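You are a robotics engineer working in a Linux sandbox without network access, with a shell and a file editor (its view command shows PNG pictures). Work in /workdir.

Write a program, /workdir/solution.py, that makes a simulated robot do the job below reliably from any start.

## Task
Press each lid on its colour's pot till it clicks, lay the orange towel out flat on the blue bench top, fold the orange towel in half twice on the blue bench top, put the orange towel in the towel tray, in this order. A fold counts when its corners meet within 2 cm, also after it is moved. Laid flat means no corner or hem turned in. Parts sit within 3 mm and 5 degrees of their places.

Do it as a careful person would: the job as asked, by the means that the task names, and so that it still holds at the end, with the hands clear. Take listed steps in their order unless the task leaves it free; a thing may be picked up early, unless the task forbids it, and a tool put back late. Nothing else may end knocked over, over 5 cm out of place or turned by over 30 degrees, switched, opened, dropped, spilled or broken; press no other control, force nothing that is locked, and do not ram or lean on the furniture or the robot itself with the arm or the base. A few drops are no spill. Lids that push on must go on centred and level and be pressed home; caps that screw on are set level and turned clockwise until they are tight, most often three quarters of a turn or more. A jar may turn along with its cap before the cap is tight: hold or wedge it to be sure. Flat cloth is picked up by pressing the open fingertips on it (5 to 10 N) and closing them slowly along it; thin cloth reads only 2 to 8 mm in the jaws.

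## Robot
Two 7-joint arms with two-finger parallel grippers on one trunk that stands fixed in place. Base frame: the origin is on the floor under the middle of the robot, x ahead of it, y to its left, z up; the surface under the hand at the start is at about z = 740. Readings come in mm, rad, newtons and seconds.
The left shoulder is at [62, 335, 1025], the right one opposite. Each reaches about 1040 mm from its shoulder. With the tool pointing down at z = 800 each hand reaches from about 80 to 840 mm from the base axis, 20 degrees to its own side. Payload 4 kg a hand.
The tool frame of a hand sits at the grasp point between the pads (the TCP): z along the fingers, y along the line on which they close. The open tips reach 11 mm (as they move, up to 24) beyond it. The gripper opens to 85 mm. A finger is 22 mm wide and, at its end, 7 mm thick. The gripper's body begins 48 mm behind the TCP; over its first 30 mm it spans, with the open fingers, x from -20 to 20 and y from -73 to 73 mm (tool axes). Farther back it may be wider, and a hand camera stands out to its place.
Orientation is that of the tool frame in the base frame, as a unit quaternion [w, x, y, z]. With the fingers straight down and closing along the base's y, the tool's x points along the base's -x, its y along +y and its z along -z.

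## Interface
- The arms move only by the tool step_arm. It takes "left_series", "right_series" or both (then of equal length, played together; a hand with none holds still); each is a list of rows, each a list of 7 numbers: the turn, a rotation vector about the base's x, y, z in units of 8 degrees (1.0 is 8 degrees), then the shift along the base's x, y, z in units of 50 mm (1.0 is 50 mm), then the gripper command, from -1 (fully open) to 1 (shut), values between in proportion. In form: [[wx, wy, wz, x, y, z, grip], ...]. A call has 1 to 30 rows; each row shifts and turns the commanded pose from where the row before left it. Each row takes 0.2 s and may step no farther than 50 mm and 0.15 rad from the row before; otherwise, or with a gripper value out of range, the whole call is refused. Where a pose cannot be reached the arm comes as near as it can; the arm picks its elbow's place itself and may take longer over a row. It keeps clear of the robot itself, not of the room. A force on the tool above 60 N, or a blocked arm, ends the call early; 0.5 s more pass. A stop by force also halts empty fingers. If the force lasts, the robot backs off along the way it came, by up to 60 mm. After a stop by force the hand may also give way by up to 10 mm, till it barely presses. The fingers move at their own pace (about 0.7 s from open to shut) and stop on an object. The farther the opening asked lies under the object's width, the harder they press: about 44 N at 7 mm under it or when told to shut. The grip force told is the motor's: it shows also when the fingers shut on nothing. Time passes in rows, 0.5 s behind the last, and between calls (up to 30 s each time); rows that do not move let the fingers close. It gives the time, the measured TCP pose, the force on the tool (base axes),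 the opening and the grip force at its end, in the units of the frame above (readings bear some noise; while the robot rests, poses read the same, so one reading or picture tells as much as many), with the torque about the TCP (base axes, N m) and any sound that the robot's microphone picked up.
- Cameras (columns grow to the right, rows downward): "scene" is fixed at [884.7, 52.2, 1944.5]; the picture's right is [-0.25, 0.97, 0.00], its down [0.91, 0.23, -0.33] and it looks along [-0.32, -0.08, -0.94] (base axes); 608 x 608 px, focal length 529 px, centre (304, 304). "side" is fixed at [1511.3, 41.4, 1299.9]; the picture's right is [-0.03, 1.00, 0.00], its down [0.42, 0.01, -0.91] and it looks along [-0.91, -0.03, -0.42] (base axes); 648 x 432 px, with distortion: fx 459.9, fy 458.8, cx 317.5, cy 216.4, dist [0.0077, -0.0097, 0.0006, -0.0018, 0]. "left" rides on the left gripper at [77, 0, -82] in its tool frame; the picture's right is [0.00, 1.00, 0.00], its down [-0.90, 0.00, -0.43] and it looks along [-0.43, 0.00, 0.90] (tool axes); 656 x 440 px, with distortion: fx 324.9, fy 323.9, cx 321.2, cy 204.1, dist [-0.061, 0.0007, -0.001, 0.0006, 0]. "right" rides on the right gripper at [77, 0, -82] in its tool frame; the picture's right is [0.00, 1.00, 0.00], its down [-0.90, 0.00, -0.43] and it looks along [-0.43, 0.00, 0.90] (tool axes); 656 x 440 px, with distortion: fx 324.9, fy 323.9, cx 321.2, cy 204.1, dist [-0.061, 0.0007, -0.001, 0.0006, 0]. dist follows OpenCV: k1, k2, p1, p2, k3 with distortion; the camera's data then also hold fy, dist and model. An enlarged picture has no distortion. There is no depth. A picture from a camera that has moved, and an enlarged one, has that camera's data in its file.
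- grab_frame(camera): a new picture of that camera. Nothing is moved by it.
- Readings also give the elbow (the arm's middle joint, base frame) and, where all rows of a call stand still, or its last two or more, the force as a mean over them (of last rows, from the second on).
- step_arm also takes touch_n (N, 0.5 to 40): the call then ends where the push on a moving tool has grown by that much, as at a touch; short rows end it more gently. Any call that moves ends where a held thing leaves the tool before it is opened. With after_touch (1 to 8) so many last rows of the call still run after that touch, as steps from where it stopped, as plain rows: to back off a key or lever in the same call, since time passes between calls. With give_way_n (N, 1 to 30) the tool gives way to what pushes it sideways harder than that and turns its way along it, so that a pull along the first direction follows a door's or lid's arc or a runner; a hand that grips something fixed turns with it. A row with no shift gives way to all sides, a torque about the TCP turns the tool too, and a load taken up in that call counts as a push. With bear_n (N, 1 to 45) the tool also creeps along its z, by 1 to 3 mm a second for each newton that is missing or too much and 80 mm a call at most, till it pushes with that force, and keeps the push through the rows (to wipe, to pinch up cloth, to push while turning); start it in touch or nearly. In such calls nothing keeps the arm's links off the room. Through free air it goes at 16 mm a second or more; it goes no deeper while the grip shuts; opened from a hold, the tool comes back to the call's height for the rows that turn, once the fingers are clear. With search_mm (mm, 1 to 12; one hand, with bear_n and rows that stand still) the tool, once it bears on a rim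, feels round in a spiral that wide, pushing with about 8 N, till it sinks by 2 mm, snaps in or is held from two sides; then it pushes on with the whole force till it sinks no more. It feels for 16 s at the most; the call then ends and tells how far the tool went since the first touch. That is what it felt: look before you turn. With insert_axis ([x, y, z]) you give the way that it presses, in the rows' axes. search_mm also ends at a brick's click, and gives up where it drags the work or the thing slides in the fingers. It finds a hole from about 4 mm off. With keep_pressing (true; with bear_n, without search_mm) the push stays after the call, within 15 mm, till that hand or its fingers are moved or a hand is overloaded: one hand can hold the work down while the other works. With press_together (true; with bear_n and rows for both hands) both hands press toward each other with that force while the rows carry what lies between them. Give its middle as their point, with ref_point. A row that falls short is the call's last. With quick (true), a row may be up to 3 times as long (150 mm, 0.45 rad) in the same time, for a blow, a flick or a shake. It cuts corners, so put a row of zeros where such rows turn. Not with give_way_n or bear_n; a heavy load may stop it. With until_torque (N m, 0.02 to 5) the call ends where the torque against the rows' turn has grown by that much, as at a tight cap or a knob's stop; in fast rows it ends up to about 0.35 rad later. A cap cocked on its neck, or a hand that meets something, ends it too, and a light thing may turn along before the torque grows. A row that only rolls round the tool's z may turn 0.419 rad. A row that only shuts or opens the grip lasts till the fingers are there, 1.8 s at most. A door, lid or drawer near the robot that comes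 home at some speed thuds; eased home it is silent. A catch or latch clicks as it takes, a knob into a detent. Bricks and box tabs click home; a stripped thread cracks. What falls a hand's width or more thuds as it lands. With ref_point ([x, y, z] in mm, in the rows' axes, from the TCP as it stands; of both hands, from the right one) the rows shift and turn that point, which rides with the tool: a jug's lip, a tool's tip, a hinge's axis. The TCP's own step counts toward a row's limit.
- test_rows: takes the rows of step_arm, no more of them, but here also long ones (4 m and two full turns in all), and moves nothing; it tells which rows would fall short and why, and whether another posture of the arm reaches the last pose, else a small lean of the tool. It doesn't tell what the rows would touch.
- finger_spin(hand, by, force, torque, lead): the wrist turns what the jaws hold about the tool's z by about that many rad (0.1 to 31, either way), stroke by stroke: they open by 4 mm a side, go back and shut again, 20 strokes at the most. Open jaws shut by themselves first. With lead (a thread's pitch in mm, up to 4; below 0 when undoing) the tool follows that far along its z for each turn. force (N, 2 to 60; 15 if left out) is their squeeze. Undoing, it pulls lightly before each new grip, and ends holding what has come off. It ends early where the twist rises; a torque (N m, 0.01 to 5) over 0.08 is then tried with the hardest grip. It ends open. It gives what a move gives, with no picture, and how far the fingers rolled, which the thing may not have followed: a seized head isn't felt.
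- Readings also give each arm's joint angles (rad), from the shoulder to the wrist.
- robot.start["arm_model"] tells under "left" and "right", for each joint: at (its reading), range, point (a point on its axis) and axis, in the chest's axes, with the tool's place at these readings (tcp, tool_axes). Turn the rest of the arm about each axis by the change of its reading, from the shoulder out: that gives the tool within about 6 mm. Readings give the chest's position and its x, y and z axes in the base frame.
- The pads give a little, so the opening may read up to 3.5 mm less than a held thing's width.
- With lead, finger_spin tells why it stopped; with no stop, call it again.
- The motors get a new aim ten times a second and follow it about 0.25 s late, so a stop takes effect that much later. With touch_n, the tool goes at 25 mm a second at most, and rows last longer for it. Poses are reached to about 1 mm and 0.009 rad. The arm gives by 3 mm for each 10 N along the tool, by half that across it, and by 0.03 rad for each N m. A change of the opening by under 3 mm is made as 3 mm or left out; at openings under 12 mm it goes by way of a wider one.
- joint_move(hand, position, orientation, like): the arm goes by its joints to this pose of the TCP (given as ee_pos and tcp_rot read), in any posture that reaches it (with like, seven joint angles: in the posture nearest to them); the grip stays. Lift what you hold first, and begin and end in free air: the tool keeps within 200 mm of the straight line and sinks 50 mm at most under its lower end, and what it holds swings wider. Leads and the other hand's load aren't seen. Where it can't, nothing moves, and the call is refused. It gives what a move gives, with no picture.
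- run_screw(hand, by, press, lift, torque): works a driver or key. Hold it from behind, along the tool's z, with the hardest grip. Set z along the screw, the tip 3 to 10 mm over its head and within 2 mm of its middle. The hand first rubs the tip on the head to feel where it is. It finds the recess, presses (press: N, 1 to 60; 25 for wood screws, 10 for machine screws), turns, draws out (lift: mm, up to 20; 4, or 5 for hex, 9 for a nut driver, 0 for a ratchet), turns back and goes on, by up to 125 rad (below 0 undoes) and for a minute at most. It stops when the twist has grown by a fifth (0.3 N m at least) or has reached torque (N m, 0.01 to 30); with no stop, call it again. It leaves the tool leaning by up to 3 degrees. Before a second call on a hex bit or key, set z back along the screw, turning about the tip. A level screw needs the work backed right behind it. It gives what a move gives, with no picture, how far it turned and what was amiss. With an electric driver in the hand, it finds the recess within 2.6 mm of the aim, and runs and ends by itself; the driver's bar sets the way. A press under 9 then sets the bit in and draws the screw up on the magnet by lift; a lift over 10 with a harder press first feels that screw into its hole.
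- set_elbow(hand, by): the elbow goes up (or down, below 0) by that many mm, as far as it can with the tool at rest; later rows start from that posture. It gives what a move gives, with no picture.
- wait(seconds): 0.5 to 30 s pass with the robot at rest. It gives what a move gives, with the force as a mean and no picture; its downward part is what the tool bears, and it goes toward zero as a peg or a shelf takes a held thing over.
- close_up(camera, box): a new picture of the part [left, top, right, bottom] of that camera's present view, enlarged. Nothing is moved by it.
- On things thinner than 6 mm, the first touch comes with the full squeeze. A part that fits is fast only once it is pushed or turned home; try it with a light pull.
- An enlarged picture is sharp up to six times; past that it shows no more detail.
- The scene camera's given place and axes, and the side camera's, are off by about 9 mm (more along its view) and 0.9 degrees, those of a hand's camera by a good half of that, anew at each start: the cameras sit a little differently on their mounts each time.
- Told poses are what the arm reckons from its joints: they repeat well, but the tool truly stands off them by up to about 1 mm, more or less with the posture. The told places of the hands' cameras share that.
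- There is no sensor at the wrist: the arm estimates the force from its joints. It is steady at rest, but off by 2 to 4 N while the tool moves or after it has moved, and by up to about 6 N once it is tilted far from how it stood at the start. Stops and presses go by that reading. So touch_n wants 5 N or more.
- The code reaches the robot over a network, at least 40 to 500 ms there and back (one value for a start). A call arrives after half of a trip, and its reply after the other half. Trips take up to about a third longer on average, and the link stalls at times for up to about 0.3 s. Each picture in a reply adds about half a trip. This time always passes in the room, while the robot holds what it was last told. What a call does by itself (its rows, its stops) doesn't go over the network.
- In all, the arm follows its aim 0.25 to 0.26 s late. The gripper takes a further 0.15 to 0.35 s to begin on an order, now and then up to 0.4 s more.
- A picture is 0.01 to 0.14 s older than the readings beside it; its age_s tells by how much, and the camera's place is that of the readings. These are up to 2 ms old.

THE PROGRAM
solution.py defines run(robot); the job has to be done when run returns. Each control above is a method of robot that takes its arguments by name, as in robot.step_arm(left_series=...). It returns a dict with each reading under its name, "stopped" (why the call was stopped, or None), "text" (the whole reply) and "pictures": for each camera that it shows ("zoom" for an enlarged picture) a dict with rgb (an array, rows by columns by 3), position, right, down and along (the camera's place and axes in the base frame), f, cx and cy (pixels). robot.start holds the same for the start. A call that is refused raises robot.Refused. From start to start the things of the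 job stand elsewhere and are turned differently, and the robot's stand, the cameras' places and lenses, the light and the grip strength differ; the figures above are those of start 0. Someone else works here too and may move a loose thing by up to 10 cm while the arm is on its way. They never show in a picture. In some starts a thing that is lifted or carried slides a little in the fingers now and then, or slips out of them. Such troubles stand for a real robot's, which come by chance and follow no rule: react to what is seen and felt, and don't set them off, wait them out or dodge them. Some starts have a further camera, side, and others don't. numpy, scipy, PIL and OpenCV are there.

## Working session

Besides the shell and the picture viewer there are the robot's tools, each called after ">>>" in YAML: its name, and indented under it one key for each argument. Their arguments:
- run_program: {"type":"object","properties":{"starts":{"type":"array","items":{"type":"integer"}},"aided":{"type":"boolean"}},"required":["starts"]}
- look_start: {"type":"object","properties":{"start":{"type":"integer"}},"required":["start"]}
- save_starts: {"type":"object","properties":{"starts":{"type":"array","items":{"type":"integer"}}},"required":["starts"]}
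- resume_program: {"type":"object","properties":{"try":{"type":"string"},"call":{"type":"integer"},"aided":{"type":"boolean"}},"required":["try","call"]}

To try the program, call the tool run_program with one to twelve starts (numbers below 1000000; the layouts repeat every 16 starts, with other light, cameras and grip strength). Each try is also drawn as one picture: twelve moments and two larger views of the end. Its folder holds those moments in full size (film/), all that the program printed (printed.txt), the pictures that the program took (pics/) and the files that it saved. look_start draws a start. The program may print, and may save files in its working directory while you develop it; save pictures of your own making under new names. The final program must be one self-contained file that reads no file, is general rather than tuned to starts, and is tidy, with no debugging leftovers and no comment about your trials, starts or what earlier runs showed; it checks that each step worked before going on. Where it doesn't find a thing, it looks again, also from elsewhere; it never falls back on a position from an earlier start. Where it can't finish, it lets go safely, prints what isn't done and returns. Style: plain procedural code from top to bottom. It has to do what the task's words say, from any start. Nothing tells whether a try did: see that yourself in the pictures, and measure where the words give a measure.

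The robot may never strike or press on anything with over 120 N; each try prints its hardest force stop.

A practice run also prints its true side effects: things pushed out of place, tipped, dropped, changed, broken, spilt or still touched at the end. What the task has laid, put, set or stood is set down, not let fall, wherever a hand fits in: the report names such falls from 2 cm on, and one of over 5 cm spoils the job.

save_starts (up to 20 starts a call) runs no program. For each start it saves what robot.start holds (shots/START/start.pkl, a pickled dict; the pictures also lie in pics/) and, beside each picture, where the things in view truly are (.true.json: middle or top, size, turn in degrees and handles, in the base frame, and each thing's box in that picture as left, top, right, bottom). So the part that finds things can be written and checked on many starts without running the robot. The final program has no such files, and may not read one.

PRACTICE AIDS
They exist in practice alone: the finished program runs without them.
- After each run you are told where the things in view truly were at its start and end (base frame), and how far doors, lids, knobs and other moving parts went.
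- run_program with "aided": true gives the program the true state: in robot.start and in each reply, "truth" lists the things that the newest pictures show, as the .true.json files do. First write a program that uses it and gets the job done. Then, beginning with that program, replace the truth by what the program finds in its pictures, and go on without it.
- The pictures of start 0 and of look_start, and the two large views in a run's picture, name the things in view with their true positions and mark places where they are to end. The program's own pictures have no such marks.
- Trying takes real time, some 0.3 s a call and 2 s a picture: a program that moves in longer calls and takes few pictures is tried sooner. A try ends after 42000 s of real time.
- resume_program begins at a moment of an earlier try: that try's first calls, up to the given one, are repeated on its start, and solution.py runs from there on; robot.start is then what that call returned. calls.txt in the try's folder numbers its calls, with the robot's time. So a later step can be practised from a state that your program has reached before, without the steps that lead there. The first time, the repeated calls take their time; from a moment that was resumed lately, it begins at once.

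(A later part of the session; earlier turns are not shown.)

```bash
cd /workdir && cat src/35_bench.py src/40_towelsight.py
```

```text
# ---------------------------------------------------------------- the free strip of bench

TRAY_RIM, TRAY_HALF = BENCH + 35, np.array([150.0, 120.0])
RACK_HALF = np.array([152.0, 30.0])
PLAN_ORIGIN, PLAN_SHAPE = np.array([150, -650]), (900, 1400)


def disc_kernel(radius):
    return cv2.getStructuringElement(cv2.MORPH_ELLIPSE, (2 * radius + 1, 2 * radius + 1))


def look_down(hand, place, distance):
    """A view from straight above a place, its long side along x and the fingers out of the way."""
    park(OTHER[hand])
    target = place + [0, SIDE[hand] * distance / 10]
    return look(hand, target, BENCH, distance, -SIDE[hand] * 90 - bearing(hand, target))


def redrawn(view, z):
    """The level z of a view as seen from above at 1 mm a cell, rows along x and columns along y."""
    rows, columns = (size // 5 for size in PLAN_SHAPE)
    cells = np.stack(np.mgrid[:rows, :columns], -1) * 5 + 2 + PLAN_ORIGIN
    pixels = to_pixels(view, np.dstack([cells, np.full((rows, columns), z)])).reshape(rows, columns, 2)
    return cv2.remap(view["rgb"], cv2.resize(pixels.astype(np.float32), PLAN_SHAPE[::-1]), None, cv2.INTER_LINEAR)


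def largest_outline(mask, least_area):
    """The places round the largest patch of a redrawn view."""
    return max(outlines(mask, least_area), key=cv2.contourArea, default=np.zeros((0, 2)))[:, ::-1] + 1.0 * PLAN_ORIGIN


def box_round(points):
    """Centre, long axis (pointing ahead) and sizes of the smallest rectangle round some points."""
    centre, sizes, angle = cv2.minAreaRect(points.astype(np.float32))
    return np.array(centre), heading(wrap(angle + 90 * (sizes[0] < sizes[1]), 180)), np.sort(sizes)[::-1]


def tones(rgb):
    """How much bluer and how much lighter than the bench each cell is."""
    red, green, blue = np.moveaxis(np.log(rgb + 0.02), -1, 0)
    lit = rgb.max(-1) > 0.2
    bench = lit & (np.abs(blue - red - np.percentile((blue - red)[lit], 75)) < 0.08)
    return blue - red - np.median((blue - red)[bench]), green - np.median(green[bench])


def find_tray(spots):
    """Looks down on these spots till it has the white tray squarely below the camera."""
    for distance in (520, 440):
        for spot in spots:
            for _ in range(3):
                blueness, lightness = tones(redrawn(look_down("left", spot, distance), TRAY_RIM))
                white = (np.abs(blueness + 0.39) < 0.31) & (lightness > np.maximum(-0.05, 0.2 + blueness))
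                outline = largest_outline(cv2.morphologyEx(white.astype(np.uint8), cv2.MORPH_OPEN, disc_kernel(1)), 15000)
                if len(outline) == 0:
                    break
                centre, along, sizes = box_round(outline)
                note('tray', np.round(centre), round(angle_of(along)), np.round(sizes))  #dev
                if length(centre - spot) < 100 and np.abs(sizes - 2 * TRAY_HALF).max() < 14:
                    state["tray"] = (centre, along, TRAY_HALF)
                    return
                spot = centre
    raise Trouble("the tray was not found")


def find_near_edge():
    """Where the blue of the bench begins, coming from the robot."""
    for back in (60, 140, 0):
        spot = np.array([state["rack"][0][0] - back, state["middle"]])
        blueness, lightness = tones(redrawn(look_down("left", spot, 480), BENCH))
        column = int(spot[1] - PLAN_ORIGIN[1])
        blue = ((np.abs(blueness) < 0.14) & (lightness > -0.5))[:, column - 150:column + 50].mean(1) > 0.6
        first = np.argmax(np.convolve(blue, np.ones(12), "valid") == 12)
        if 0 < first < state["rack"][0][0] - RACK_HALF[0] - PLAN_ORIGIN[0] + 10:
            return float(PLAN_ORIGIN[0] + first)
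    raise Trouble("the bench's edge was not found")


def tray_spots():
    return [state["rack"][0] + offset for offset in ((70, 660), (70, 900), (300, 660), (70, 420), (300, 900))]


def find_free_strip():
    """Finds the strip between the pots' rack and the tray, and the bench's near edge."""
    pots = np.array(list(state["pots"].values()))
    state["rack"] = (pots.mean(0), np.linalg.svd(pots - pots.mean(0))[2][0], RACK_HALF)
    find_tray(tray_spots())
    bounds = [centre[1] + way * (half @ np.abs(along[::-1]))
              for (centre, along, half), way in ((state["rack"], 1), (state["tray"], -1))]
    state["middle"] = np.mean(bounds)
    state["near"] = find_near_edge()
    note('strip', state['near'], np.round(bounds))  #dev


def strip_place(depth, aside=0.0):
    """A place on the free strip, that far in from the near edge."""
    return np.array([state["near"] + depth, state["middle"] + aside])


def outside(box, place):
    """How far a place is outside the rack or the tray; below 0 inside."""
    centre, along, half_sizes = state[box]
    beyond = np.abs([(place - centre) @ along, (place - centre) @ left_of(along)]) - half_sizes
    return length(np.maximum(beyond, 0)) + min(beyond.max(), 0)


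def room_at(place):
    """How far a place is from the rack, the tray's walls and the near edge."""
    return min(place[0] - state["near"] + 12, outside("rack", place), abs(outside("tray", place) + 3) - 3)


# ---------------------------------------------------------------- seeing the towel

TOWEL_LENGTH, TOWEL_WIDTH = 426.0, 294.0


def plan_of(view, z=BENCH + 2):
    """Where a view shows orange, where cloth (stripes included) and where bare ground, and the towel's outline."""
    rgb = redrawn(view, z)
    hsv = cv2.cvtColor(rgb, cv2.COLOR_RGB2HSV)
    orange = tinted(hsv, 19, 10, 0.45)
    if orange.any():
        hue, saturation = np.median(hsv[orange][:, :2], axis=0)
        orange = tinted(hsv, hue, 7, max(0.45, 0.68 * saturation))
    orange = cv2.morphologyEx(orange.astype(np.uint8), cv2.MORPH_OPEN, disc_kernel(2))
    cloth = cv2.morphologyEx(orange, cv2.MORPH_CLOSE, disc_kernel(9))
    cloth = cv2.morphologyEx(cloth, cv2.MORPH_OPEN, disc_kernel(3))
    return {"orange": orange, "cloth": cloth, "bare": (cloth == 0) & (hsv[..., 2] > 0.25),
            "rgb": rgb,  #dev
            "outline": largest_outline(cloth, 2500)}


def share(plan, layer, places):
    """The part of some places at which a layer of the plan is set."""
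    rows, columns = np.round(np.reshape(places, (-1, 2)) - PLAN_ORIGIN).astype(int).T
    return plan[layer][rows.clip(0, PLAN_SHAPE[0] - 1), columns.clip(0, PLAN_SHAPE[1] - 1)].mean()


def patch(origin, first, first_steps, second, second_steps):
    return [origin + a * first + b * second for a in first_steps for b in second_steps]


def evenly_spaced(outline):
    closed = np.vstack([outline, outline[:1]])
    closed[1:-1] = (closed[:-2] + closed[1:-1] + closed[2:]) / 3
    run = np.append(0, np.cumsum(np.linalg.norm(np.diff(closed, axis=0), axis=1)))
    return np.column_stack([np.interp(np.arange(0, run[-1]), run, closed[:, axis]) for axis in (0, 1)])


def fit_line(points):
    """A point on the line, its direction from the first point to the last, and the scatter about it."""
    middle = points.mean(0)
    along, across = np.linalg.svd(points - middle, full_matrices=False)[2]
    return middle, along * np.sign(along @ (points[-1] - points[0])), np.std(points @ across)


def crossing(start, first, end, second):
    """Where the line from `start` along `first` meets that from `end` along `second`."""
    return start + first * np.linalg.solve(np.column_stack([first, -second]), end - start)[0]


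def stripe_mismatch(plan, start, hem, side):
    """Near 0 where the cloth is plain along that hem and then shows one stripe running with it."""
    profile = np.array([share(plan, "orange", patch(start, hem, range(7, 45, 2), side, [way])) for way in range(60)])
    stripe = 18 + np.argmin(profile[18:56])
    return profile[stripe] + 1 - profile[5:stripe - 10].mean()


def corners_of(plan):
    """The points that stick out of the towel's outline, those most like a corner of its own first.

    Each has its tip, the directions of its hem and side, and a flaw: under 1 for a corner that is square,
    has straight edges, lies clear on the bench and shows the first stripe along its hem.
    """
    if len(plan["outline"]) == 0:
        return []
    points = evenly_spaced(plan["outline"])
    before, after = np.roll(points, 28, 0), np.roll(points, -28, 0)
    bulge = np.linalg.norm(points - (before + after) / 2, axis=1)
    corners = []
    for index in np.argsort(-bulge):
        if bulge[index] < 9:
            break
        nearby = np.take(bulge, range(index - 20, index + 21), mode="wrap")
        if bulge[index] < nearby.max() or not share(plan, "cloth", (before[index] + after[index]) / 2):
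            continue
        (start, first, wobble), (end, second, waver) = (
            fit_line(np.take(points, index + way * np.arange(7, 52), 0, mode="wrap")) for way in (1, -1))
        skew = abs(np.degrees(np.arccos(np.clip(first @ second, -1, 1))) - 90)
        tip = points[index]
        if skew < 40:
            tip = crossing(start, first, end, second)
        mismatch, hem, side = min(((stripe_mismatch(plan, tip, hem, side), hem, side)
                                   for hem, side in ((first, second), (second, first))), key=lambda fit: fit[0])
        around = patch(tip, hem, range(0, 41, 8), side, [-8]) + patch(tip, side, range(0, 41, 8), hem, [-8])
        flaws = [skew / 20, max(wobble, waver) / 2.2, length(tip - points[index]) / 9, mismatch / 0.5,
                 (1 - share(plan, "bare", around)) / 0.4, 1.5 * (tip[0] < state["near"] + 6)]
        corners.append({"tip": tip if length(tip - points[index]) < 9 else points[index], "hem": hem, "side": side,
                        "inward": unit(hem + side), "flaw": max(flaws), "woven": max(flaws) < 1.3})
        corners[-1]['flaws'] = np.round(flaws, 2)  #dev
    return sorted(corners, key=lambda corner: corner["flaw"])


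def hem_end(plan, corner):
    """Follows a hem from its corner along the outline; gives its other end, or None if too little of it is bare."""
    points = evenly_spaced(plan["outline"])
    start = np.argmin(np.linalg.norm(points - corner["tip"], axis=1))
    track = max((np.take(points, start + way * np.arange(350), 0, mode="wrap") for way in (1, -1)),
                key=lambda track: (track[40] - track[0]) @ corner["hem"])
    for end in range(60, 330):
        back = unit(track[end - 55] - track[end])
        if unit(track[end] - track[end + 12]) @ back < np.cos(np.radians(40)):
            break
    sense = np.sign(left_of(corner["hem"]) @ corner["side"])
    stretches = [(track[way], unit(track[way + 50] - track[way])) for way in range(20, end - 80, 20)]
    striped = [stripe_mismatch(plan, place, hem, sense * left_of(hem)) < 0.5 for place, hem in stretches]
    tip, side = track[end + 4], -sense * left_of(back)
    if not 215 < length(tip - corner["tip"]) < TOWEL_WIDTH + 14 or np.mean(striped) < 0.8:
        return None
    return {"tip": tip, "hem": back, "side": side, "inward": unit(back + side), "flaw": 2.0, "woven": True}


def bare_hems(plan):
    """The hems that lie open to the hands, the best first, each as its clean corner and its other end."""
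    corners = corners_of(plan)
    hems = []
    for corner in corners:
        end = hem_end(plan, corner) if corner["flaw"] < 1.2 else None
        if end:
            match = [other for other in corners if length(other["tip"] - end["tip"]) < 16 and other["flaw"] < 1]
            hems.append((corner, match[0] if match and match[0]["hem"] @ end["hem"] > 0.8 else end))
    return sorted(hems, key=lambda hem: 20 * (hem[0]["flaw"] + hem[1]["flaw"]) - length(hem[0]["tip"] - hem[1]["tip"]))


def shape_of(plan):
    """The four-sided figure that the towel's edges make.

    It has a centre, a long axis, sizes and corners; `gaps` tells how far the cloth stays short of each corner,
    `ends` how much the lengths of facing edges differ, and `stray` how crooked the worst edge is.
    """
    points = evenly_spaced(plan["outline"])
    centre, along, sizes = box_round(points)
    edges = []
    for outward, half in zip((along, left_of(along), -along, -left_of(along)), np.tile(sizes / 2, 2)):
        ahead, aside = (points - centre) @ outward, (points - centre) @ left_of(outward)
        on_edge = (ahead > half / 2) & (np.abs(aside) < 0.7 * (sizes.sum() / 2 - half))
        edges.append(fit_line(points[on_edge][np.argsort(aside[on_edge])]))
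    corners = np.array([crossing(*edge[:2], *following[:2]) for edge, following in zip(edges, edges[1:] + edges[:1])])
    lengths = np.linalg.norm(corners - np.roll(corners, -1, 0), axis=1).reshape(2, 2)
    shape = {"centre": corners.mean(0), "along": unit(corners[0] - corners[1] + corners[3] - corners[2]),
             "sizes": lengths.mean(0), "ends": np.ptp(lengths, axis=0), "corners": corners,
             "gaps": np.linalg.norm(points - corners[:, None], axis=2).min(1), "stray": max(edge[2] for edge in edges)}
    note('shape', np.round(shape['centre']), round(angle_of(shape['along'])), *[np.round(shape[k], 1) for k in ('sizes', 'ends', 'gaps', 'stray')])  #dev
    return shape


def on_stripe(plan, place, across):
    """The place moved along `across` onto the middle of the stripe beside it."""
    ways = np.arange(-20, 21)
    pale = [1.001 - share(plan, "orange", patch(place, across, [way], left_of(across), range(-10, 11, 2)))
            for way in ways]
    return place + across * np.average(ways, weights=pale)


def undisturbed(plan, hands):
    """Whether these hands' cameras see the towel where the plan has it."""
    roomy = {"cloth": cv2.dilate(plan["cloth"], disc_kernel(12))}
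    seen = [plan_of(snap(hand), BENCH + 4)["outline"] for hand in hands]
    note('undisturbed', [round(share(roomy, 'cloth', o), 3) if len(o) else None for o in seen])  #dev
    return all(len(outline) and share(roomy, "cloth", outline) > 0.95 for outline in seen)


def overview(distance=520.0, expected=None):
    """A plan of the whole towel, wherever it lies."""
    spots = [strip_place(*spot) for spot in ((230, 0), (230, 200), (230, -200), (430, 0), (230, 400), (230, -400))]
    for spot in spots if expected is None else [expected] + spots:
        for _ in range(3):
            plan = plan_of(look_down("left" if spot[1] > -120 else "right", spot, distance))
            if len(plan["outline"]) == 0:
                break
            seen = (plan["outline"].min(0) + plan["outline"].max(0)) / 2
            if abs(seen[1] - spot[1]) < 35 and abs(seen[0] - spot[0]) < 120:
                break
            spot = seen
        if len(plan["outline"]):
            report('overview')  #dev
            return plan
    raise Trouble("the towel was not found")
```

```bash
cd /workdir && cat src/50_handling.py src/60_spread.py
```

```text
# ---------------------------------------------------------------- handling the towel
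#
# A grip is a place, the direction along which the fingers close there, and the direction in which the cloth is to
# lead off toward the other hand. Cloth buckles best along its weave, so the fingers close along an edge if one shows.

PINCH_OPENING = 40.0
HEM_INSET, SIDE_INSET = 28.0, 18.0   # how far in from the hem and from the side a corner is pinched


class Lost(Exception):
    """The towel is not held, or does not lie, as it should."""


def thickness(hand):
    return float(reading(hand, "gripper_width"))


def has_cloth(hand):
    return aim[hand][6] == 0 and thickness(hand) >= 0.8


def fingertips(hand):
    return aim[hand][:3] + tool_axes(aim[hand])[:, 2] * tip_reach(aim[hand][6])


def tips_pose(place, height, yaw, opening, lean):
    """The pose that has its fingertips over a place, their lowest edge that high above the bench."""
    at = pose(place, BENCH + height + 11 * np.sin(np.radians(length(lean))), yaw, opening, lean)
    return shifted(at, -tool_axes(at)[:, 2] * tip_reach(opening))


def level_pose(hand, place, height, yaw, opening, lean=(0, 0)):
    """A pose with both fingertips equally high, as near that yaw and lean as the reach allows."""
    outward = bearing(hand, place)
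    askew = wrap(yaw - outward, 180)
    for swivel in range(0, 91, 10):
        eased = np.sign(askew) * min(swivel, abs(askew))
        way = heading(outward + askew - eased)
        for tilt in sorted(range(-24, 25 + swivel // 3, 2), key=lambda tilt: abs(tilt - way @ lean)):
            at = tips_pose(place, height, yaw - eased, opening, tilt * way)
            if within_reach(hand, at) and within_reach(hand, shifted(at, [0, 0, 45])):
                return at
    raise Lost


def holding(hand, place, height, lead, lean=(0, 0)):
    """The pose that holds the pinched cloth over a place, leading off from the fingers along `lead`."""
    outward = bearing(hand, place)
    yaw = outward + 180 + np.clip(wrap(angle_of(lead) - state["twist"][hand] - outward - 180), -140, 140)
    for tilt in sorted(range(-30, 82, 2), key=abs):
        at = tips_pose(place, height, yaw, 0, lean + tilt * heading(outward))
        if within_reach(hand, at):
            break
    return at


def kept_apart(places, pose_for):
    """Poses over a place for each hand, leant apart as far as wrists and cameras need; a far hand leans least."""
    for lean in range(0, 32, 2):
        toward = {hand: unit(places.get(OTHER[hand], place) - place) for hand, place in places.items()}
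        poses = {hand: pose_for(hand, lean * min(1, 1 + way[0]) * way) for hand, way in toward.items()}
        wrists = [at[:3] - HAND_LENGTH * tool_axes(at)[:, 2] for at in poses.values()]
        cameras = [at[:3] + tool_axes(at) @ CAMERA_PLACE for at in poses.values()]
        if len(poses) == 1 or (length(wrists[0] - wrists[1]) > 240 and length(cameras[0] - cameras[1]) > 110):
            break
    return poses


def both_holding(middle, height, span, line=90.0):
    """Both hands either side of a place, `line` pointing from the right one to the left one."""
    places = {hand: middle + SIDE[hand] * heading(line) * span / 2 for hand in HANDS}
    return kept_apart(places, lambda hand, lean: holding(hand, places[hand], height, -SIDE[hand] * heading(line), lean))


def pinch_yaw(hand, place, closing, lead):
    """Of the two yaws that close the fingers along a direction, the one that leaves the wrist room to turn."""
    wanted = angle_of(lead) + 180 + 45 * SIDE[hand]
    middle = bearing(hand, place) + 180
    turn = wrap(wanted + wrap(angle_of(closing) + 90 - wanted, 180) - middle)
    return middle + (turn if abs(turn) <= 118 else wrap(turn + 180))


def pressing_poses(grips, opening):
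    """The poses that put the fingertips on the bench at these grips."""
    return kept_apart({hand: grip[0] for hand, grip in grips.items()},
                      lambda hand, lean: level_pose(hand, grips[hand][0], -2, pinch_yaw(hand, *grips[hand]), opening, lean))


def touch_down(poses, pile, plan=None):
    """Brings the fingertips down on cloth at most `pile` high, unless it no longer lies as in the plan."""
    if not all(travel(hand, shifted(at, [0, 0, 45]), height=at[2] + 90) for hand, at in poses.items()):
        raise Lost
    if plan and not undisturbed(plan, poses):
        raise Lost
    move({hand: shifted(at, [0, 0, pile + 6]) for hand, at in poses.items()}, step=20)
    move(poses, step=5, touch_n=6)


def work_fingers(hands, opening, force, drift):
    """Opens or shuts the fingers slowly while they press on the cloth; each hand shifts by its drift meanwhile."""
    before = max(aim[hand][6] for hand in hands)
    rows = []
    for part in np.linspace(0, 1, round(abs(opening - before) / 5) + 1)[1:]:
        width = before + part * (opening - before)
        sink = tip_reach(before) - tip_reach(width)
        # Rows that also shift a little do not wait for the fingers, which then move evenly.
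        rows.append({hand: shifted(aim[hand], sink * tool_axes(aim[hand])[:, 2]
                                   + part * np.append(drift.get(hand, (0.5, 0)), 0), width) for hand in hands})
    move({"rows": 2}, *rows, bear_n=force)


def withdraw(hands):
    move({hand: shifted(aim[hand], -50 * tool_axes(aim[hand])[:, 2]) for hand in hands}, step=17)


def let_go(hands, opening=50.0):
    set_opening(hands, opening)
    withdraw(hands)


def pinch(grips, pile, plan=None, opening=PINCH_OPENING, thinnest=1.0, thickest=30.0, drift=None):
    """Presses the open fingertips on the cloth and closes them along it; tells whether each holds a proper fold."""
    touch_down(pressing_poses(grips, opening), pile, plan)
    work_fingers(grips, 0, 9, drift or {})
    note('closed', [(thickness(hand), float(reading(hand, 'grasp_force'))) for hand in grips])  #dev
    pressed = {hand: aim[hand] for hand in grips}
    # The fingers only shut fully, and show what they hold, once they no longer press on the bench.
    move({hand: shifted(at, [0, 0, 6]) for hand, at in pressed.items()}, {"rows": 1},
         {hand: shifted(at, [0, 0, 12]) for hand, at in pressed.items()}, {"rows": 1}, step=3)
    for hand, (place, closing, lead) in grips.items():
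        state["twist"][hand] = angle_of(lead) - aim[hand][5]
        note('pinched', hand, np.round(place), 'w', thickness(hand), 'g', reading(hand, 'grasp_force'), 'lean', round(length(aim[hand][3:5])), 'twist', round(wrap(state['twist'][hand])))  #dev
    if all(thinnest < thickness(hand) < thickest for hand in grips):
        return True
    move(pressed, step=3)
    work_fingers(grips, opening, 6, {hand: -way for hand, way in (drift or {}).items()})
    withdraw(grips)
    return False


def smooth_out(strokes, pile):
    """Sets two fingertips down at a place and spreads them: one holds the cloth, the other wipes it outward."""
    grips = {hand: (place + 6 * outward, outward, -outward) for hand, (place, outward) in strokes.items()}
    poses = pressing_poses(grips, 12)
    closing = {hand: heading(at[5] + 90) for hand, at in poses.items()}
    outward = {hand: way * np.sign(way @ strokes[hand][1]) for hand, way in closing.items()}
    touch_down({hand: shifted(at, [0, 0, 0, *(2 * outward[hand])]) for hand, at in poses.items()}, pile)
    work_fingers(strokes, 70, 7, {hand: 29 * way for hand, way in outward.items()})
    withdraw(strokes)
    report('smoothed')  #dev


def fingers_fit(place, closing):
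    reach = PINCH_OPENING / 2 + 14
    return all(room_at(point) > 3 for point in patch(place, closing, (-reach, 0, reach), left_of(closing), (-13, 13)))


def corner_grip(corner, deep=False):
    """A grip at a point of the outline where the fingers have room, or None."""
    tip, hem, side, inward = (corner[part] for part in ("tip", "hem", "side", "inward"))
    grips = [(tip + depth * inward, heading(angle_of(inward) + turn), inward)
             for depth in (32, 44, 56) for turn in (0, 30, -30, 60, -60)]
    if corner["woven"] and deep:
        grips.insert(0, (tip + 60 * inward, side, inward))
    elif corner["woven"]:
        grips[:0] = [(tip + (SIDE_INSET + more) * hem + (HEM_INSET + further) * side, side, hem)
                     for more, further in ((0, 0), (12, 0), (0, 12))]
    return next((grip for grip in grips if fingers_fit(*grip[:2])), None)


def take_corner(hand, corner, deep=False):
    """Looks closely at a point of the outline and pinches it up; gives it as seen then, or None."""
    expected = corner["tip"]
    for _ in range(3):
        grip = corner_grip(corner, deep)
        if grip is None:
            return None
        turn = wrap(pinch_yaw(hand, *grip) - bearing(hand, grip[0]) - 180)
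        plan = plan_of(look(hand, corner["tip"] + 10 * corner["inward"], BENCH, 250, np.clip(turn, -90, 90)))
        close = [seen for seen in corners_of(plan) if length(seen["tip"] - expected) < 45]
        note('examine', hand, np.round(corner['tip']), [(np.round(c['tip']), c['flaws']) for c in close])  #dev
        if close and close[0]["flaw"] < max(1, corner["flaw"]):
            corner = close[0]
        elif close:
            corner = dict(corner, tip=nearest([seen["tip"] for seen in close], expected, 45))
        grip = corner_grip(corner, deep)
        if grip is None or not share(plan, "cloth", grip[0]):
            return None
        if pinch({hand: grip}, 14.0 if corner["flaw"] < 1 else 30.0):
            return corner
    return None


def carry(*legs, step=40.0):
    """Moves hands that hold the towel, and makes sure that they still do."""
    arrived = move(*legs, step=step)
    if not arrived or not all(has_cloth(hand) for hand in HANDS if any(hand in leg for leg in legs)):
        raise Lost


def held_line():
    """Middle, span and direction of the line from the right hand's fingertips to the left one's."""
    left, right = fingertips("left")[:2], fingertips("right")[:2]
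    return (left + right) / 2, length(left - right), angle_of(left - right)


def hoist(to, height, span, line):
    """Lifts the towel with both hands till it hangs free, then takes it over a place."""
    middle, _, start = held_line()
    turn = wrap(line - start)
    carry({hand: leant_out(hand, shifted(aim[hand], [0, 0, 20])) for hand in HANDS}, step=10)
    carry(*[both_holding(middle + part ** 2 * (to - middle), 20 + min(1, 1.6 * part) * (height - 20), span,
                         start + part * turn) for part in np.linspace(0, 1, 9)[1:]], step=32)


def tauten(middle, height, most):
    """Draws the hands apart till the cloth between them pulls; gives a span that keeps it nearly taut."""
    taut = not move(both_holding(middle, height, most), step=2.5, touch_n=8)
    span = held_line()[1] - 7 * taut
    note('taut', taut, round(span), reading('left', 'ft_force'), reading('right', 'ft_force'))  #dev
    return span


def laying_path(end, direction, hanging):
    """Places and heights for a hold that lets hanging cloth touch down trailing, and lays it out up to `end`."""
    stations = [(1.25 * hanging + 70, hanging + 7), (hanging + 10, hanging - 18), (hanging - 40, hanging - 38),
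                (40, 28), (0, 5)]
    return [(end - way * direction, height) for way, height in stations]


def put_down():
    """Lowers whatever the hands still hold onto the free strip of bench and lets go of it."""
    holders = [hand for hand in HANDS if has_cloth(hand)]
    if len(holders) == 2:
        move(both_holding(strip_place(330), 330, min(held_line()[1], 240)))
    for hand in HANDS:
        if hand not in holders[:1] and length(aim[hand][:3] - rest_pose(hand)[:3]) > 30:
            let_go([hand])
            park(hand)
    for hand in holders[:1]:
        lead = (0, -SIDE[hand])
        move({hand: leant_out(hand, shifted(aim[hand], [0, 0, max(0.0, 930 - aim[hand][2])]))},
             {hand: holding(hand, strip_place(400), 420, lead)}, {hand: holding(hand, strip_place(130), 20, lead), "step": 30})
        let_go([hand])


# ---------------------------------------------------------------- laying it out flat

HEM_SPAN = TOWEL_WIDTH - 2 * SIDE_INSET   # between two holds on the corners of a hem
HEM_DROP = TOWEL_LENGTH - HEM_INSET - 8   # how far the towel hangs down from them


def hand_for(corner):
    """The hand that, holding this corner, has the hem hanging on the robot's side of its fingers."""
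    return "left" if left_of(corner["hem"]) @ corner["side"] > 0 else "right"


def take_hold(plan, shake_out):
    """Pinches the towel at its best corner, or at its worst to shake folds out; gives the hand and the corner."""
    corners = [corner for corner in corners_of(plan) if corner_grip(corner)]
    for corner in corners[::-1 if shake_out else 1][:4]:
        hand = hand_for(corner) if corner["woven"] else "left" if corner["inward"][1] < 0 else "right"
        park(OTHER[hand])
        taken = take_corner(hand, corner)
        if taken:
            return hand, taken
    raise Lost


def take_lowest_corner(hand, deep):
    """Hangs the towel from a hand, trails its lowest corner out on the bench, and pinches it with the other."""
    other, side = OTHER[hand], SIDE[hand]
    park(other)
    for _ in range(2):
        rise = leant_out(hand, shifted(aim[hand], [0, 0, max(0.0, 930 - aim[hand][2])]))
        carry({hand: rise}, {hand: holding(hand, strip_place(210, -side * 140), 530, (0, -side))}, {"rows": 3})
        carry({hand: holding(hand, strip_place(210, side * 120), 270, (0, -side))},
              {hand: holding(hand, strip_place(210, side * 225), 150, (0, -side))}, step=30)
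        expected = strip_place(210, -side * 60)
        plan = plan_of(look(other, expected, BENCH, 400, side * 90 - bearing(other, expected)))
        trailing = [corner for corner in corners_of(plan)
                    if length(corner["tip"] - fingertips(hand)[:2]) > 215 and side * corner["inward"][1] > -0.2]
        note('trailing', [(np.round(c['tip']), c['flaws']) for c in trailing])  #dev
        trailing.sort(key=lambda corner: 40 * np.clip(corner["flaw"], 1, 2) + side * corner["tip"][1])
        for corner in trailing[:2]:
            taken = take_corner(other, corner, deep)
            if taken:
                return taken
        park(other)
    raise Lost


def lay_as_triangle(keeper):
    """Lays the towel down from two opposite ends and lets go of one; the corners between point to the robot."""
    free, side = OTHER[keeper], SIDE[keeper]
    span = np.clip(held_line()[1] - 10, 240, 320)
    carry(both_holding(strip_place(200), 280, span), both_holding(strip_place(150), 390, span))
    span = tauten(strip_place(150), 390, 390)
    carry(both_holding(strip_place(20), 330, span), {"rows": 2}, step=25)
    side_view()  #dev
    aside = next((side * way for way in range(-20, 90, 10)
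                  if room_at(strip_place(360, side * (way - span / 2))) > 60), side * 90)
    carry(both_holding(strip_place(125), 215, span), both_holding(strip_place(320, aside), 72, span),
          both_holding(strip_place(360, aside), 68, span), step=26)
    carry({free: holding(free, strip_place(360, aside - side * (span / 2 - 15)), 20, (0, side))}, step=20)
    let_go([free])


def take_other_end_of_hem(keeper):
    """Looks for the corner whose hem runs to the hand that holds the triangle, and pinches it with the other."""
    free, held = OTHER[keeper], fingertips(keeper)[:2]
    corners = corners_of(plan_of(look(free, held - [200, SIDE[keeper] * 150], BENCH, 380)))
    note('peaks', keeper, np.round(held), [(np.round(c['tip']), round(float(c['flaw']), 1), round(c['hem'] @ unit(held - c['tip']), 2), round(length(held - c['tip']))) for c in corners])  #dev
    for corner in corners:
        to_keeper = held - corner["tip"]
        if corner["woven"] and corner["hem"] @ unit(to_keeper) > 0.88 and 190 < length(to_keeper) < TOWEL_WIDTH + 10:
            return take_corner(free, corner) is not None
    return False


def take_hem_by_triangle(plan, shake_out):
    """Gets hold of both ends of a hem of the crumpled towel."""
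    keeper, kept = take_hold(plan, shake_out)
    for _ in range(3):
        lowest = take_lowest_corner(keeper, kept["flaw"] < 1)
        if kept["flaw"] >= 1 and lowest["flaw"] < kept["flaw"]:
            keeper, kept = OTHER[keeper], lowest
        note('keeper', keeper, round(float(kept['flaw']), 2), 'normal' if hand_for(kept) == keeper else 'mirror')  #dev
        lay_as_triangle(keeper)
        if take_other_end_of_hem(keeper):
            return
        kept = dict(kept, flaw=np.inf)
    raise Lost


def take_bare_hem(plan, ends):
    """Pinches both ends of a hem at once."""
    left, right = sorted(ends, key=lambda end: -end["tip"][1] - 0.15 * SIDE[hand_for(end)] * TOWEL_WIDTH / 2)
    if not pinch({"left": corner_grip(left), "right": corner_grip(right)}, 24, plan):
        raise Lost


def lay_from_hem():
    """Lays the towel down toward the robot, till the held hem is past the bench's edge and can fall open there."""
    span = np.clip(held_line()[1], 200, HEM_SPAN - 8)
    hoist(strip_place(300), HEM_DROP + 45, span, 90)
    span = tauten(strip_place(300), HEM_DROP + 45, HEM_SPAN)
    path = laying_path(strip_place(-24), heading(180), HEM_DROP)
    carry(both_holding(path[0][0], HEM_DROP + 30, span), both_holding(*path[0], span), {"rows": 2}, step=25)
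    side_view()  #dev
    beyond = strip_place(max(-50, 212 - state["near"]))
    carry(*[both_holding(*station, span) for station in path[1:-1]], both_holding(beyond, 12, span), step=24)
    report('laid')  #dev
    let_go(HANDS)


def hangs_over_edge(outline):
    """Whether the towel lies open across the bench's near edge."""
    at_edge = outline[outline[:, 0] < state["near"] + 12]
    far_end = outline[outline[:, 0] > outline[:, 0].max() - 70]
    return len(at_edge) > 0 and np.ptp(at_edge[:, 1]) > 200 and np.ptp(far_end[:, 1]) > 250


def front():
    """How far in from the near edge the hands can work on a hem."""
    return max(28, 315 - state["near"])


def draw_in(plan):
    """Presses the shut fingertips on the towel's far end and slides it till all of it is on the bench."""
    shape = shape_of(plan)
    far = shape["corners"][np.argsort(shape["corners"][:, 0])[2:]]
    across = unit(far[0] - far[1]) * np.sign(far[0][1] - far[1][1])
    start, goal = far.mean(0) + 75 * left_of(across), strip_place(front() + TOWEL_LENGTH - 75)

    def pressing(part):
        way = unit(across + part * (heading(90) - across))
        return {hand: level_pose(hand, start + part * (goal - start) + SIDE[hand] * 122 * way, -2, 180, 0) for hand in HANDS}

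    touch_down(pressing(0), 12)
    move({"rows": 2}, *[{hand: shifted(at, [0, 0, 2]) for hand, at in pressing(part).items()}
                        for part in np.linspace(0.1, 1, 10)], step=16, bear_n=7)
    withdraw(HANDS)


def lies_flat(shape):
    short_by = [TOWEL_LENGTH, TOWEL_WIDTH] - shape["sizes"]
    return np.abs(short_by).max() < 10 and shape["ends"].max() < 11 and shape["gaps"].max() < 9 and shape["stray"] < 2.5


def nearly_flat(shape):
    return np.all(shape["sizes"] > [TOWEL_LENGTH - 70, TOWEL_WIDTH - 14]) and shape["stray"] < 4.2


def smooth_corners(shape):
    """Wipes out the corners that are curled or turned in, and the near hem if that is folded back."""
    along, folded_back = shape["along"], TOWEL_LENGTH - shape["sizes"][0]
    for end in (-1, 1):
        strokes = {}
        for corner, gap in zip(shape["corners"], shape["gaps"]):
            side = np.sign((corner - shape["centre"]) @ left_of(along))
            hand, outward = "left" if side > 0 else "right", unit(end * along + side * left_of(along))
            if end * (corner - shape["centre"]) @ along < 0:
                continue
            if end < 0 and folded_back > 12:
                strokes[hand] = (corner + (folded_back + 26) * along - side * 30 * left_of(along), -along)
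            elif gap > 6:
                strokes[hand] = (corner - max(70, 2 * gap + 26) * outward, outward)
        note('strokes', end, list(strokes))  #dev
        if strokes:
            for hand in set(HANDS) - set(strokes):
                park(hand)
            smooth_out(strokes, 14)


def spread_towel(shake_out):
    """Lays the towel out flat; gives its plan."""
    smoothed = lost = False
    while state["reply"]["time"] < state["deadline"]:
        plan = overview()
        shape = shape_of(plan)
        if lies_flat(shape):
            return plan
        hems = [hem for hem in bare_hems(plan) if all(corner_grip(end) for end in hem) and not (lost or shake_out)]
        try:
            if hangs_over_edge(plan["outline"]) and not lost:
                note('ACTION draw')  #dev
                draw_in(plan)
            elif nearly_flat(shape) and not smoothed:
                note('ACTION smooth')  #dev
                smoothed = True
                smooth_corners(shape)
            else:
                note('ACTION', [[(np.round(c['tip']), round(float(c['flaw']), 1)) for c in hem] for hem in hems])  #dev
                if hems:
                    take_bare_hem(plan, hems[-1 if nearly_flat(shape) else 0])
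                else:
                    take_hem_by_triangle(plan, shake_out)
                smoothed = shake_out = False
                lay_from_hem()
            lost = False
        except Lost:
            note('LOST', __import__('traceback').format_exc().split('File')[-2:])  #dev
            lost = True
            put_down()
    raise Trouble("the towel was not laid out flat")
```

```bash
cd /workdir && cat src/70_fold.py src/90_run.py dev/common.py dev/exp14.py dev/reach.py dev/tracer.py
```

```text
# ---------------------------------------------------------------- folding it and putting it away

FOLDED_ONCE = np.array([TOWEL_WIDTH, TOWEL_LENGTH / 2])
FOLDED_TWICE = np.array([TOWEL_LENGTH / 2, TOWEL_WIDTH / 2])
FOLDED_DROP = TOWEL_WIDTH / 2 - 22   # how far the towel hangs down from a hold on its last crease
GRIP_MARGIN = 20.0   # between a hold on a crease and the towel's edge


def neatly_folded(shape, sizes):
    """Whether the layers lie on each other so well that they cover hardly more than one of them does."""
    excess = shape["sizes"] - sizes
    return excess.min() > -10 and excess.max() < 14 and shape["gaps"].max() < 12 and shape["stray"] < 4


def grips_along(middle, line, size):
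    """A grip at either end of a line across the towel."""
    return {hand: (middle + SIDE[hand] * line * (size / 2 - GRIP_MARGIN), left_of(line), -SIDE[hand] * line)
            for hand in HANDS}


def leave_crease(outward):
    """Opens both hands, and tips the ridge that they held over outward as they leave it."""
    stages = ((5, 0, 10), (10, 1, 20), (15, 2, 30), (22, 5, 30), (29, 9, 30), (34, 16, 30), (36, 32, 30), (36, 60, 30))
    move(*[{hand: shifted(aim[hand], [*(way * outward), rise], opening) for hand in HANDS}
           for way, rise, opening in stages])


def lay_folded(end, direction, hanging, line, thinnest):
    """Lifts the pinched crease till the halves hang together, and lays them out with the crease at `end`."""
    span = held_line()[1]
    path = laying_path(end, direction, hanging)
    hoist(path[0][0], hanging + 25, span, line)
    report('hanging')  #dev
    if min(thickness(hand) for hand in HANDS) < thinnest:
        raise Lost
    carry(both_holding(*path[0], span, line), {"rows": 3}, step=20)
    side_view()  #dev
    carry(*[both_holding(*station, span, line) for station in path[1:]], step=20)
    report('laid')  #dev
    leave_crease(direction)


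def fold_across(plan):
    """Folds the flat towel hem to hem; gives its plan."""
    for _ in range(3):
        shape = shape_of(plan)
        grips = grips_along(shape["centre"], left_of(shape["along"]), TOWEL_WIDTH)
        grips = {hand: (on_stripe(plan, place, closing), closing, lead) for hand, (place, closing, lead) in grips.items()}
        if lies_flat(shape) and pinch(grips, 8, plan):
            crease = max(300, 600 - state["near"])
            lay_folded(strip_place(crease), heading(0), TOWEL_LENGTH / 2 - 8, 90, 1.0)
            return overview(430, strip_place(crease - 100))
        plan = overview()
    raise Lost


def fold_again(plan):
    """Folds the doubled towel side to side; gives its plan."""
    for _ in range(4):
        shape = shape_of(plan)
        if not neatly_folded(shape, FOLDED_ONCE):
            break
        line = left_of(shape["along"]) * np.sign(left_of(shape["along"])[0])
        if pinch(grips_along(shape["centre"], line, FOLDED_ONCE[1]), 10, plan, 55, thinnest=2.85, thickest=8):
            lay_folded(np.array([shape["centre"][0], state["middle"] + 100]), heading(90), FOLDED_DROP, 0, 2.85)
            return overview(400, np.array([shape["centre"][0], state["middle"] + 45]))
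        plan = overview(430, shape["centre"])
    raise Lost


def lay_in_tray():
    """Lowers the hanging towel just inside the tray's far wall, and lays it out across from there."""
    centre, along, _ = state["tray"]
    span, line = held_line()[1], angle_of(along)
    across = heading(line + 90)
    hoist(centre + 92 * across, FOLDED_DROP + 62, span, line)
    report('hanging')  #dev
    carry({"rows": 2}, both_holding(centre + 92 * across, FOLDED_DROP + 10, span, line), step=20)
    side_view()  #dev
    stations = ((42, FOLDED_DROP - 14), (15, FOLDED_DROP - 34), (-22, 64), (-44, 32), (-52, 11))
    carry(*[both_holding(centre + way * across, height, span, line) for way, height in stations], step=15)
    report('laid')  #dev
    leave_crease(-across)


def put_in_tray(plan):
    """Takes the folded towel by its last crease into the tray, and checks that it lies there as neatly."""
    find_tray([state["tray"][0]] + tray_spots())
    for _ in range(4):
        shape = shape_of(plan)
        if not neatly_folded(shape, FOLDED_TWICE):
            break
        outward = left_of(shape["along"])
        grips = grips_along(shape["centre"] + (shape["sizes"][1] / 2 - 8) * outward, shape["along"], FOLDED_TWICE[0])
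        if pinch(grips, 20, plan, thinnest=3.4, drift={hand: -17 * outward for hand in HANDS}):
            lay_in_tray()
            plan = overview(400, state["tray"][0])
            shape = shape_of(plan)
            if neatly_folded(shape, FOLDED_TWICE) and max(outside("tray", corner) for corner in shape["corners"]) < 0:
                return
            break
        plan = overview(400, shape["centre"])
    raise Lost


def see_to_towel():
    """Spreads, folds and puts away the towel, beginning again wherever a step has gone wrong."""
    shake_out = False
    while state["reply"]["time"] < state["deadline"]:
        plan = spread_towel(shake_out)
        note('STAGE flat')  #dev
        try:
            plan = fold_across(plan)
            note('STAGE fold1')  #dev
            plan = fold_again(plan)
            note('STAGE fold2')  #dev
            put_in_tray(plan)
            note('STAGE tray')  #dev
            return
        except Lost:
            note('LOST', __import__('traceback').format_exc().split('File')[-2:])  #dev
            shake_out = True
            put_down()
    raise Trouble("the towel was not folded and put in the tray")


def run(robot):
    robot = Trace(robot); globals()['note'] = robot.note  #dev
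    take_over(robot)
    state["deadline"] = 620
    try:
        survey()
        cap_pots()
        find_free_strip()
        see_to_towel()
        print("The lids are on, and the towel lies folded in the tray.")
    except Trouble as trouble:
        print("Not done:", trouble)
    for hand in HANDS:
        park(hand)


def side_view():  #dev
    if 'side' in state["robot"].start["pictures"]: state["robot"].grab_frame(camera="side")  #dev
def report(tag):  #dev
    for t in state['reply'].get('truth', []):  #dev
        if t['name'] == 'orange towel':  #dev
            o = np.array(t['own_corners']); d = lambda i, j: round(length(o[i] - o[j]))  #dev
            note('REPORT', tag, 'hems', d(0, 1), d(3, 2), 'sides', d(0, 3), d(1, 2), 'diag', d(0, 2), d(1, 3), 'top', t['top_z'], 'open', t['lies_open'], np.round(o - [0, 0, 740]).astype(int).tolist())  #dev
def truth(name):
    for t in state['reply'].get('truth',[]):
        if t['name']==name: return t
def own(): return np.array(truth('orange towel')['own_corners'])
def dev_zone():
    import os,json,glob
    n=int(os.getcwd().split('start')[-1]); state['n']=n; T={}
    for f in sorted(glob.glob(f'/workdir/shots/{n%16}/pics/*.true.json')):
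        d=json.load(open(f)); T.update({t['name']:t for t in (d if isinstance(d,list) else d['things'])})
    b=T['blue bench top']['top']; t=T['tray']; a=np.radians(t['yaw'])
    edge=t['top'][1]-120*abs(np.sin(a))-150*abs(np.cos(a))
    state['near']=b[0]-359; state['middle']=(edge+b[1]-270)/2; state['T']=T; state['rack']=(np.array([state['near']+199,b[1]-300]),heading(0),np.array([152,30]))
    state['tray']=(np.array(t['top'][:2]),heading(wrap(t['yaw']+90,180)),np.array([150,120])); state['twist']={h:180 for h in HANDS}; state['deadline']=1e9
def dev_start(robot,resume=False):
    import pickle
    robot = Trace(robot); globals()['note'] = robot.note
    if resume:
        state.update(robot=robot,reply=robot.start,told='')
        for h in HANDS:
            aim[h]=pose((0,0),0,bearing(h,reading(h,'ee_pos'))+180,0 if thickness(h)<12 else thickness(h)); adopt_measured_pose(h)
    else: take_over(robot)
    dev_zone(); M=pickle.load(open('/workdir/dev/mounts.pkl','rb'))
    if state['n'] in M: mount.update(M[state['n']])
    else: survey()
def rel(tag,mid=None,line=None):
    if mid is None: mid,_,line=held_line()
    o=own(); a=heading(line); note('REL',tag,[(round((p[:2]-mid)@a),round((p[:2]-mid)@left_of(a)),round(p[2]-740)) for p in o],'most',round(max(length(p-q) for p in o for q in o)),'flat',round(max(length((p-q)[:2]) for p in o for q in o)),'top',truth('orange towel')['top_z'],[(thickness(h),float(reading(h,'grasp_force')),float(reading(h,'ft_force')[2])) for h in HANDS])
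def pics():
    for h in HANDS: state['robot'].grab_frame(camera=h)
    side_view()
OFFSET = 4
def run(robot):
    dev_start(robot,True)
    centre,along=np.array([519.7,17.0]),heading(-50.2)
    line=left_of(along)
    grips=grips_along(centre+OFFSET*left_of(line),line,FOLDED_ONCE[1])
    poses=pressing_poses(grips,40)
    move({h:shifted(poses[h],[0,0,130]) for h in HANDS},{h:shifted(poses[h],[0,0,14]) for h in HANDS})
    move(poses,step=5,touch_n=6); rel('down')
    work_fingers(HANDS,0,9,{}); rel('closed')
    move({h:shifted(aim[h],[0,0,15]) for h in HANDS},step=2.5); rel('up')
    set_opening(HANDS,44); rel('opened'); pics()
    move(pressing_poses(grips,44),step=5,touch_n=6); rel('down')
    work_fingers(HANDS,0,7,{}); rel('closed')
    move({h:shifted(aim[h],[0,0,12]) for h in HANDS},step=3); rel('up'); pics()
    for hand,(place,closing,lead) in grips.items(): state["twist"][hand]=angle_of(lead)-aim[hand][5]
    span=held_line()[1]; end=np.array([centre[0], state["middle"] + 90]); d=heading(90)
    path=laying_path(end,d,125); path[-1]=(end,8)
    hoist(path[0][0],150,span,0); rel('hanging')
    carry(both_holding(*path[0], span, 0), {"rows": 3}, step=20)
    carry(*[both_holding(*station, span, 0) for station in path[1:]], step=20); rel('laid')
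    held={h:aim[h] for h in HANDS}
    move(*[{h:shifted(held[h],[0,way,rise],op) for h in HANDS} for way,rise,op in((3,0,10),(6,1,20),(8,2,30),(8,10,30),(8,30,30),(8,55,30))]); rel('released'); pics()
    plan=overview(400, np.array([centre[0], state["middle"] + 35])); shape=shape_of(plan)
    outward = left_of(shape["along"])
    grips = grips_along(shape["centre"] + (shape["sizes"][1] / 2 - 10) * outward, shape["along"], FOLDED_TWICE[0])
    note('grips',grips,held)
    poses={h:shifted(at,[0,0,9]) for h,at in pressing_poses(grips,40).items()}
    for h in HANDS: travel(h,shifted(poses[h],[0,0,45]),height=poses[h][2]+90)
    move(poses,step=10); rel('down'); pics()
    move(*[{h:shifted(poses[h],[0.1*k,0,tip_reach(w)-tip_reach(40)],w) for h in HANDS} for k,w in enumerate((32,24,16,8,0),1)],{'rows':2}); rel('closed')
    for hand,(place,closing,lead) in grips.items(): state["twist"][hand]=angle_of(lead)-aim[hand][5]
    move({h:shifted(aim[h],[0,0,12]) for h in HANDS},step=4); rel('up'); pics()
    lay_in_tray(); rel('released'); pics()
    shape_of(overview(400, state["tray"][0]))
"""dry run of the two-hand moves on all layouts: poses out of reach, leans, wrist and camera room"""
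import sys,json,glob; sys.path.insert(0,'/workdir'); sys.path.insert(0,'/workdir/dev')
import numpy as np, solution as s
from solution import *
log=[]
def fake_move(*legs,step=45,**o):
    for leg in legs:
        for h in HANDS:
            if h in leg:
                jump=(length(leg[h][3:5]-aim[h][3:5]),abs(leg[h][5]-aim[h][5]))
                aim[h]=leg[h].copy(); off=aim[h][5]-bearing(h,aim[h])-180
                if not within_reach(h,aim[h]): log.append(f'UNREACH {h[0]} {np.round(aim[h]).astype(int).tolist()}')
                if 'left' in leg and 'right' in leg and (jump[1]>40): log.append(f'jump {h[0]} {np.round(jump)}')
                M['lean']=max(M['lean'],length(aim[h][3:5])); M['yaw']=max(M['yaw'],abs(off))
        if all(h in leg for h in HANDS):
            w=[aim[h][:3]-310*tool_axes(aim[h])[:,2] for h in HANDS]; c=[aim[h][:3]+tool_axes(aim[h])@CAMERA_PLACE for h in HANDS]
            M['wrist']=min(M['wrist'],length(w[0]-w[1])); M['cam']=min(M['cam'],length(c[0]-c[1]))
    return True
s.move=fake_move; s.thickness=lambda h:4.5; s.reading=lambda h,n:0; s.side_view=lambda:0; s.report=lambda t:0; s.undisturbed=lambda *a:True
def stage(name,f):
    global M
    M=dict(lean=0,yaw=0,wrist=999,cam=999); log.clear()
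    try: f()
    except Lost: log.append('LOST')
    if len(sys.argv)>1 or log or M['wrist']<235 or M['cam']<105: print(n,name,{k:round(v) for k,v in M.items()},log[:3])
for n in range(16):
    T={}
    for f in sorted(glob.glob(f'/workdir/shots/{n}/pics/*.true.json')): T.update({t['name']:t for t in json.load(open(f))['things']})
    b=T['blue bench top']['top']; t=T['tray']; a=np.radians(t['yaw']); edge=t['top'][1]-120*abs(np.sin(a))-150*abs(np.cos(a))
    state.update(near=b[0]-350,middle=(edge+b[1]-270)/2,twist={}); state['rack']=(np.array([state['near']+190,b[1]-300]),heading(0),RACK_HALF); state['tray']=(np.array(t['top'][:2]),heading(wrap(t['yaw']+90,180)),TRAY_HALF)
    def fresh():
        for h in HANDS: aim[h]=rest_pose(h)
    def hem(depth,way):
        ends=[dict(tip=strip_place(depth,k*147),hem=heading(-90*k),side=heading(way),inward=unit(heading(-90*k)+heading(way)),flaw=.5,woven=True) for k in(1,-1)]
        fresh(); take_bare_hem(None,ends); log.append(('swivel',[round(wrap(aim[h][5]-90,180)) for h in HANDS])) if abs(wrap(aim['left'][5]-90,180))+abs(wrap(aim['right'][5]-90,180))>1 else 0; lay_from_hem()
    stage('near hem',lambda:hem(front(),0)); stage('far hem',lambda:hem(front()+426,180))
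    def f1():
        fresh(); pinch(grips_along(strip_place(front()+213),heading(90),294),8); lay_folded(strip_place(max(300,600-state['near'])),heading(0),205,90,1)
    x=state['near']+max(300,600-state['near'])-95
    def f2():
        fresh(); pinch(grips_along(np.array([x,state['middle']]),heading(0),213),8); lay_folded(np.array([x,state['middle']+100]),heading(90),FOLDED_DROP,0,1)
    def tr():
        fresh(); pinch(grips_along(np.array([x,state['middle']+112]),heading(0),213),8); lay_in_tray()
    def tri():
        for k in HANDS:
            state['twist']={'left':180,'right':180}; aim.update(both_holding(strip_place(200),100,330)); lay_as_triangle(k)
    stage('fold1',f1); stage('fold2',f2); stage('tray',tr); stage('tri',tri)
"""Development wrapper: writes each call, its reply and the truth to trace.txt; keeps pictures with their state."""
import numpy as np, time, pickle, sys, builtins, cv2
class Trace:
    def __init__(s,robot):
        s.r=robot; s.start=robot.start; s.Refused=robot.Refused; s.f=open('trace.txt','w',buffering=1); s.n=0; s.t0=time.time(); s.state=robot.start
    def note(s,*a): s.f.write('## '+' '.join(map(str,a))+'\n')
    def __getattr__(s,name):
        def call(**kw):
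            try: r=getattr(s.r,name)(**kw)
            except s.Refused as e:
                s.f.write(f'REFUSED {name} {e}\n'); raise
            s.n+=1
            opts={k:(len(v) if k.endswith('series') else v) for k,v in kw.items() if k not in('like','orientation')}
            fr=sys._getframe(1); who=[]
            while fr and fr.f_code.co_name!='run' and len(who)<4: who.append(fr.f_code.co_name); fr=fr.f_back
            line=f"{s.n} {name[:4]} {'<'.join(w for w in who if w not in('move','<genexpr>'))} {' '.join(f'{k[:5]}={v}' for k,v in opts.items())}"
            if 'time' in r:
                s.state=r
                line+=f" t={r['time']} real={time.time()-s.t0:.0f}"
                for h in('left','right'):
                    if h+'_series' in kw or kw.get('hand')==h: line+=f"\n     {h[0]} {r[h+'_ee_pos']} F={r[h+'_ft_force']} w={r[h+'_gripper_width']} g={r[h+'_grasp_force']} q={np.round(r[h+'_joint angles'],1).tolist()}"
                ex=[l for l in r['text'].split('\n') if not l.startswith(('time','left_','right_','chest')) and 'joints allow' not in l and not l.startswith('stops so far')]
                if ex: line+='\n     !! '+' | '.join(ex)
                for t in r.get('truth',[]):
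                    if t['name']=='orange towel':
                        x=f"\n     towel {np.round(t['own_corners']).astype(int).tolist()} open={t['lies_open']} top={t['top_z']}"
                        if x!=getattr(s,'__dict__').get('lt'): line+=x; s.lt=x
                    elif 'lid' in t['name']:
                        x=(t['centre'],t['tilt'])
                        if x!=s.__dict__.get(t['name']): line+=f"\n     {t['name']} {x}"; s.__dict__[t['name']]=x
            elif name=='test_rows': line+=' '+r['text']
            for c,p in r['pictures'].items():
                q={k:v for k,v in p.items() if k!='rgb'}; q['jpg']=cv2.imencode('.png',p['rgb'])[1]
                pickle.dump(dict(mount=dict(sys._getframe(1).f_globals.get('mount',{})),cam=q,camera=kw.get('camera'),who=who,truth=r.get('truth'),state={k:v for k,v in s.state.items() if k not in('pictures','text')}),open(f'shot_{s.n:03d}.pkl','wb'))
            s.f.write(line+'\n')
            return r
        return call
def load(f):
    d=pickle.load(open(f,'rb')); d['cam']['rgb']=cv2.imdecode(d['cam'].pop('jpg'),1); return d
```

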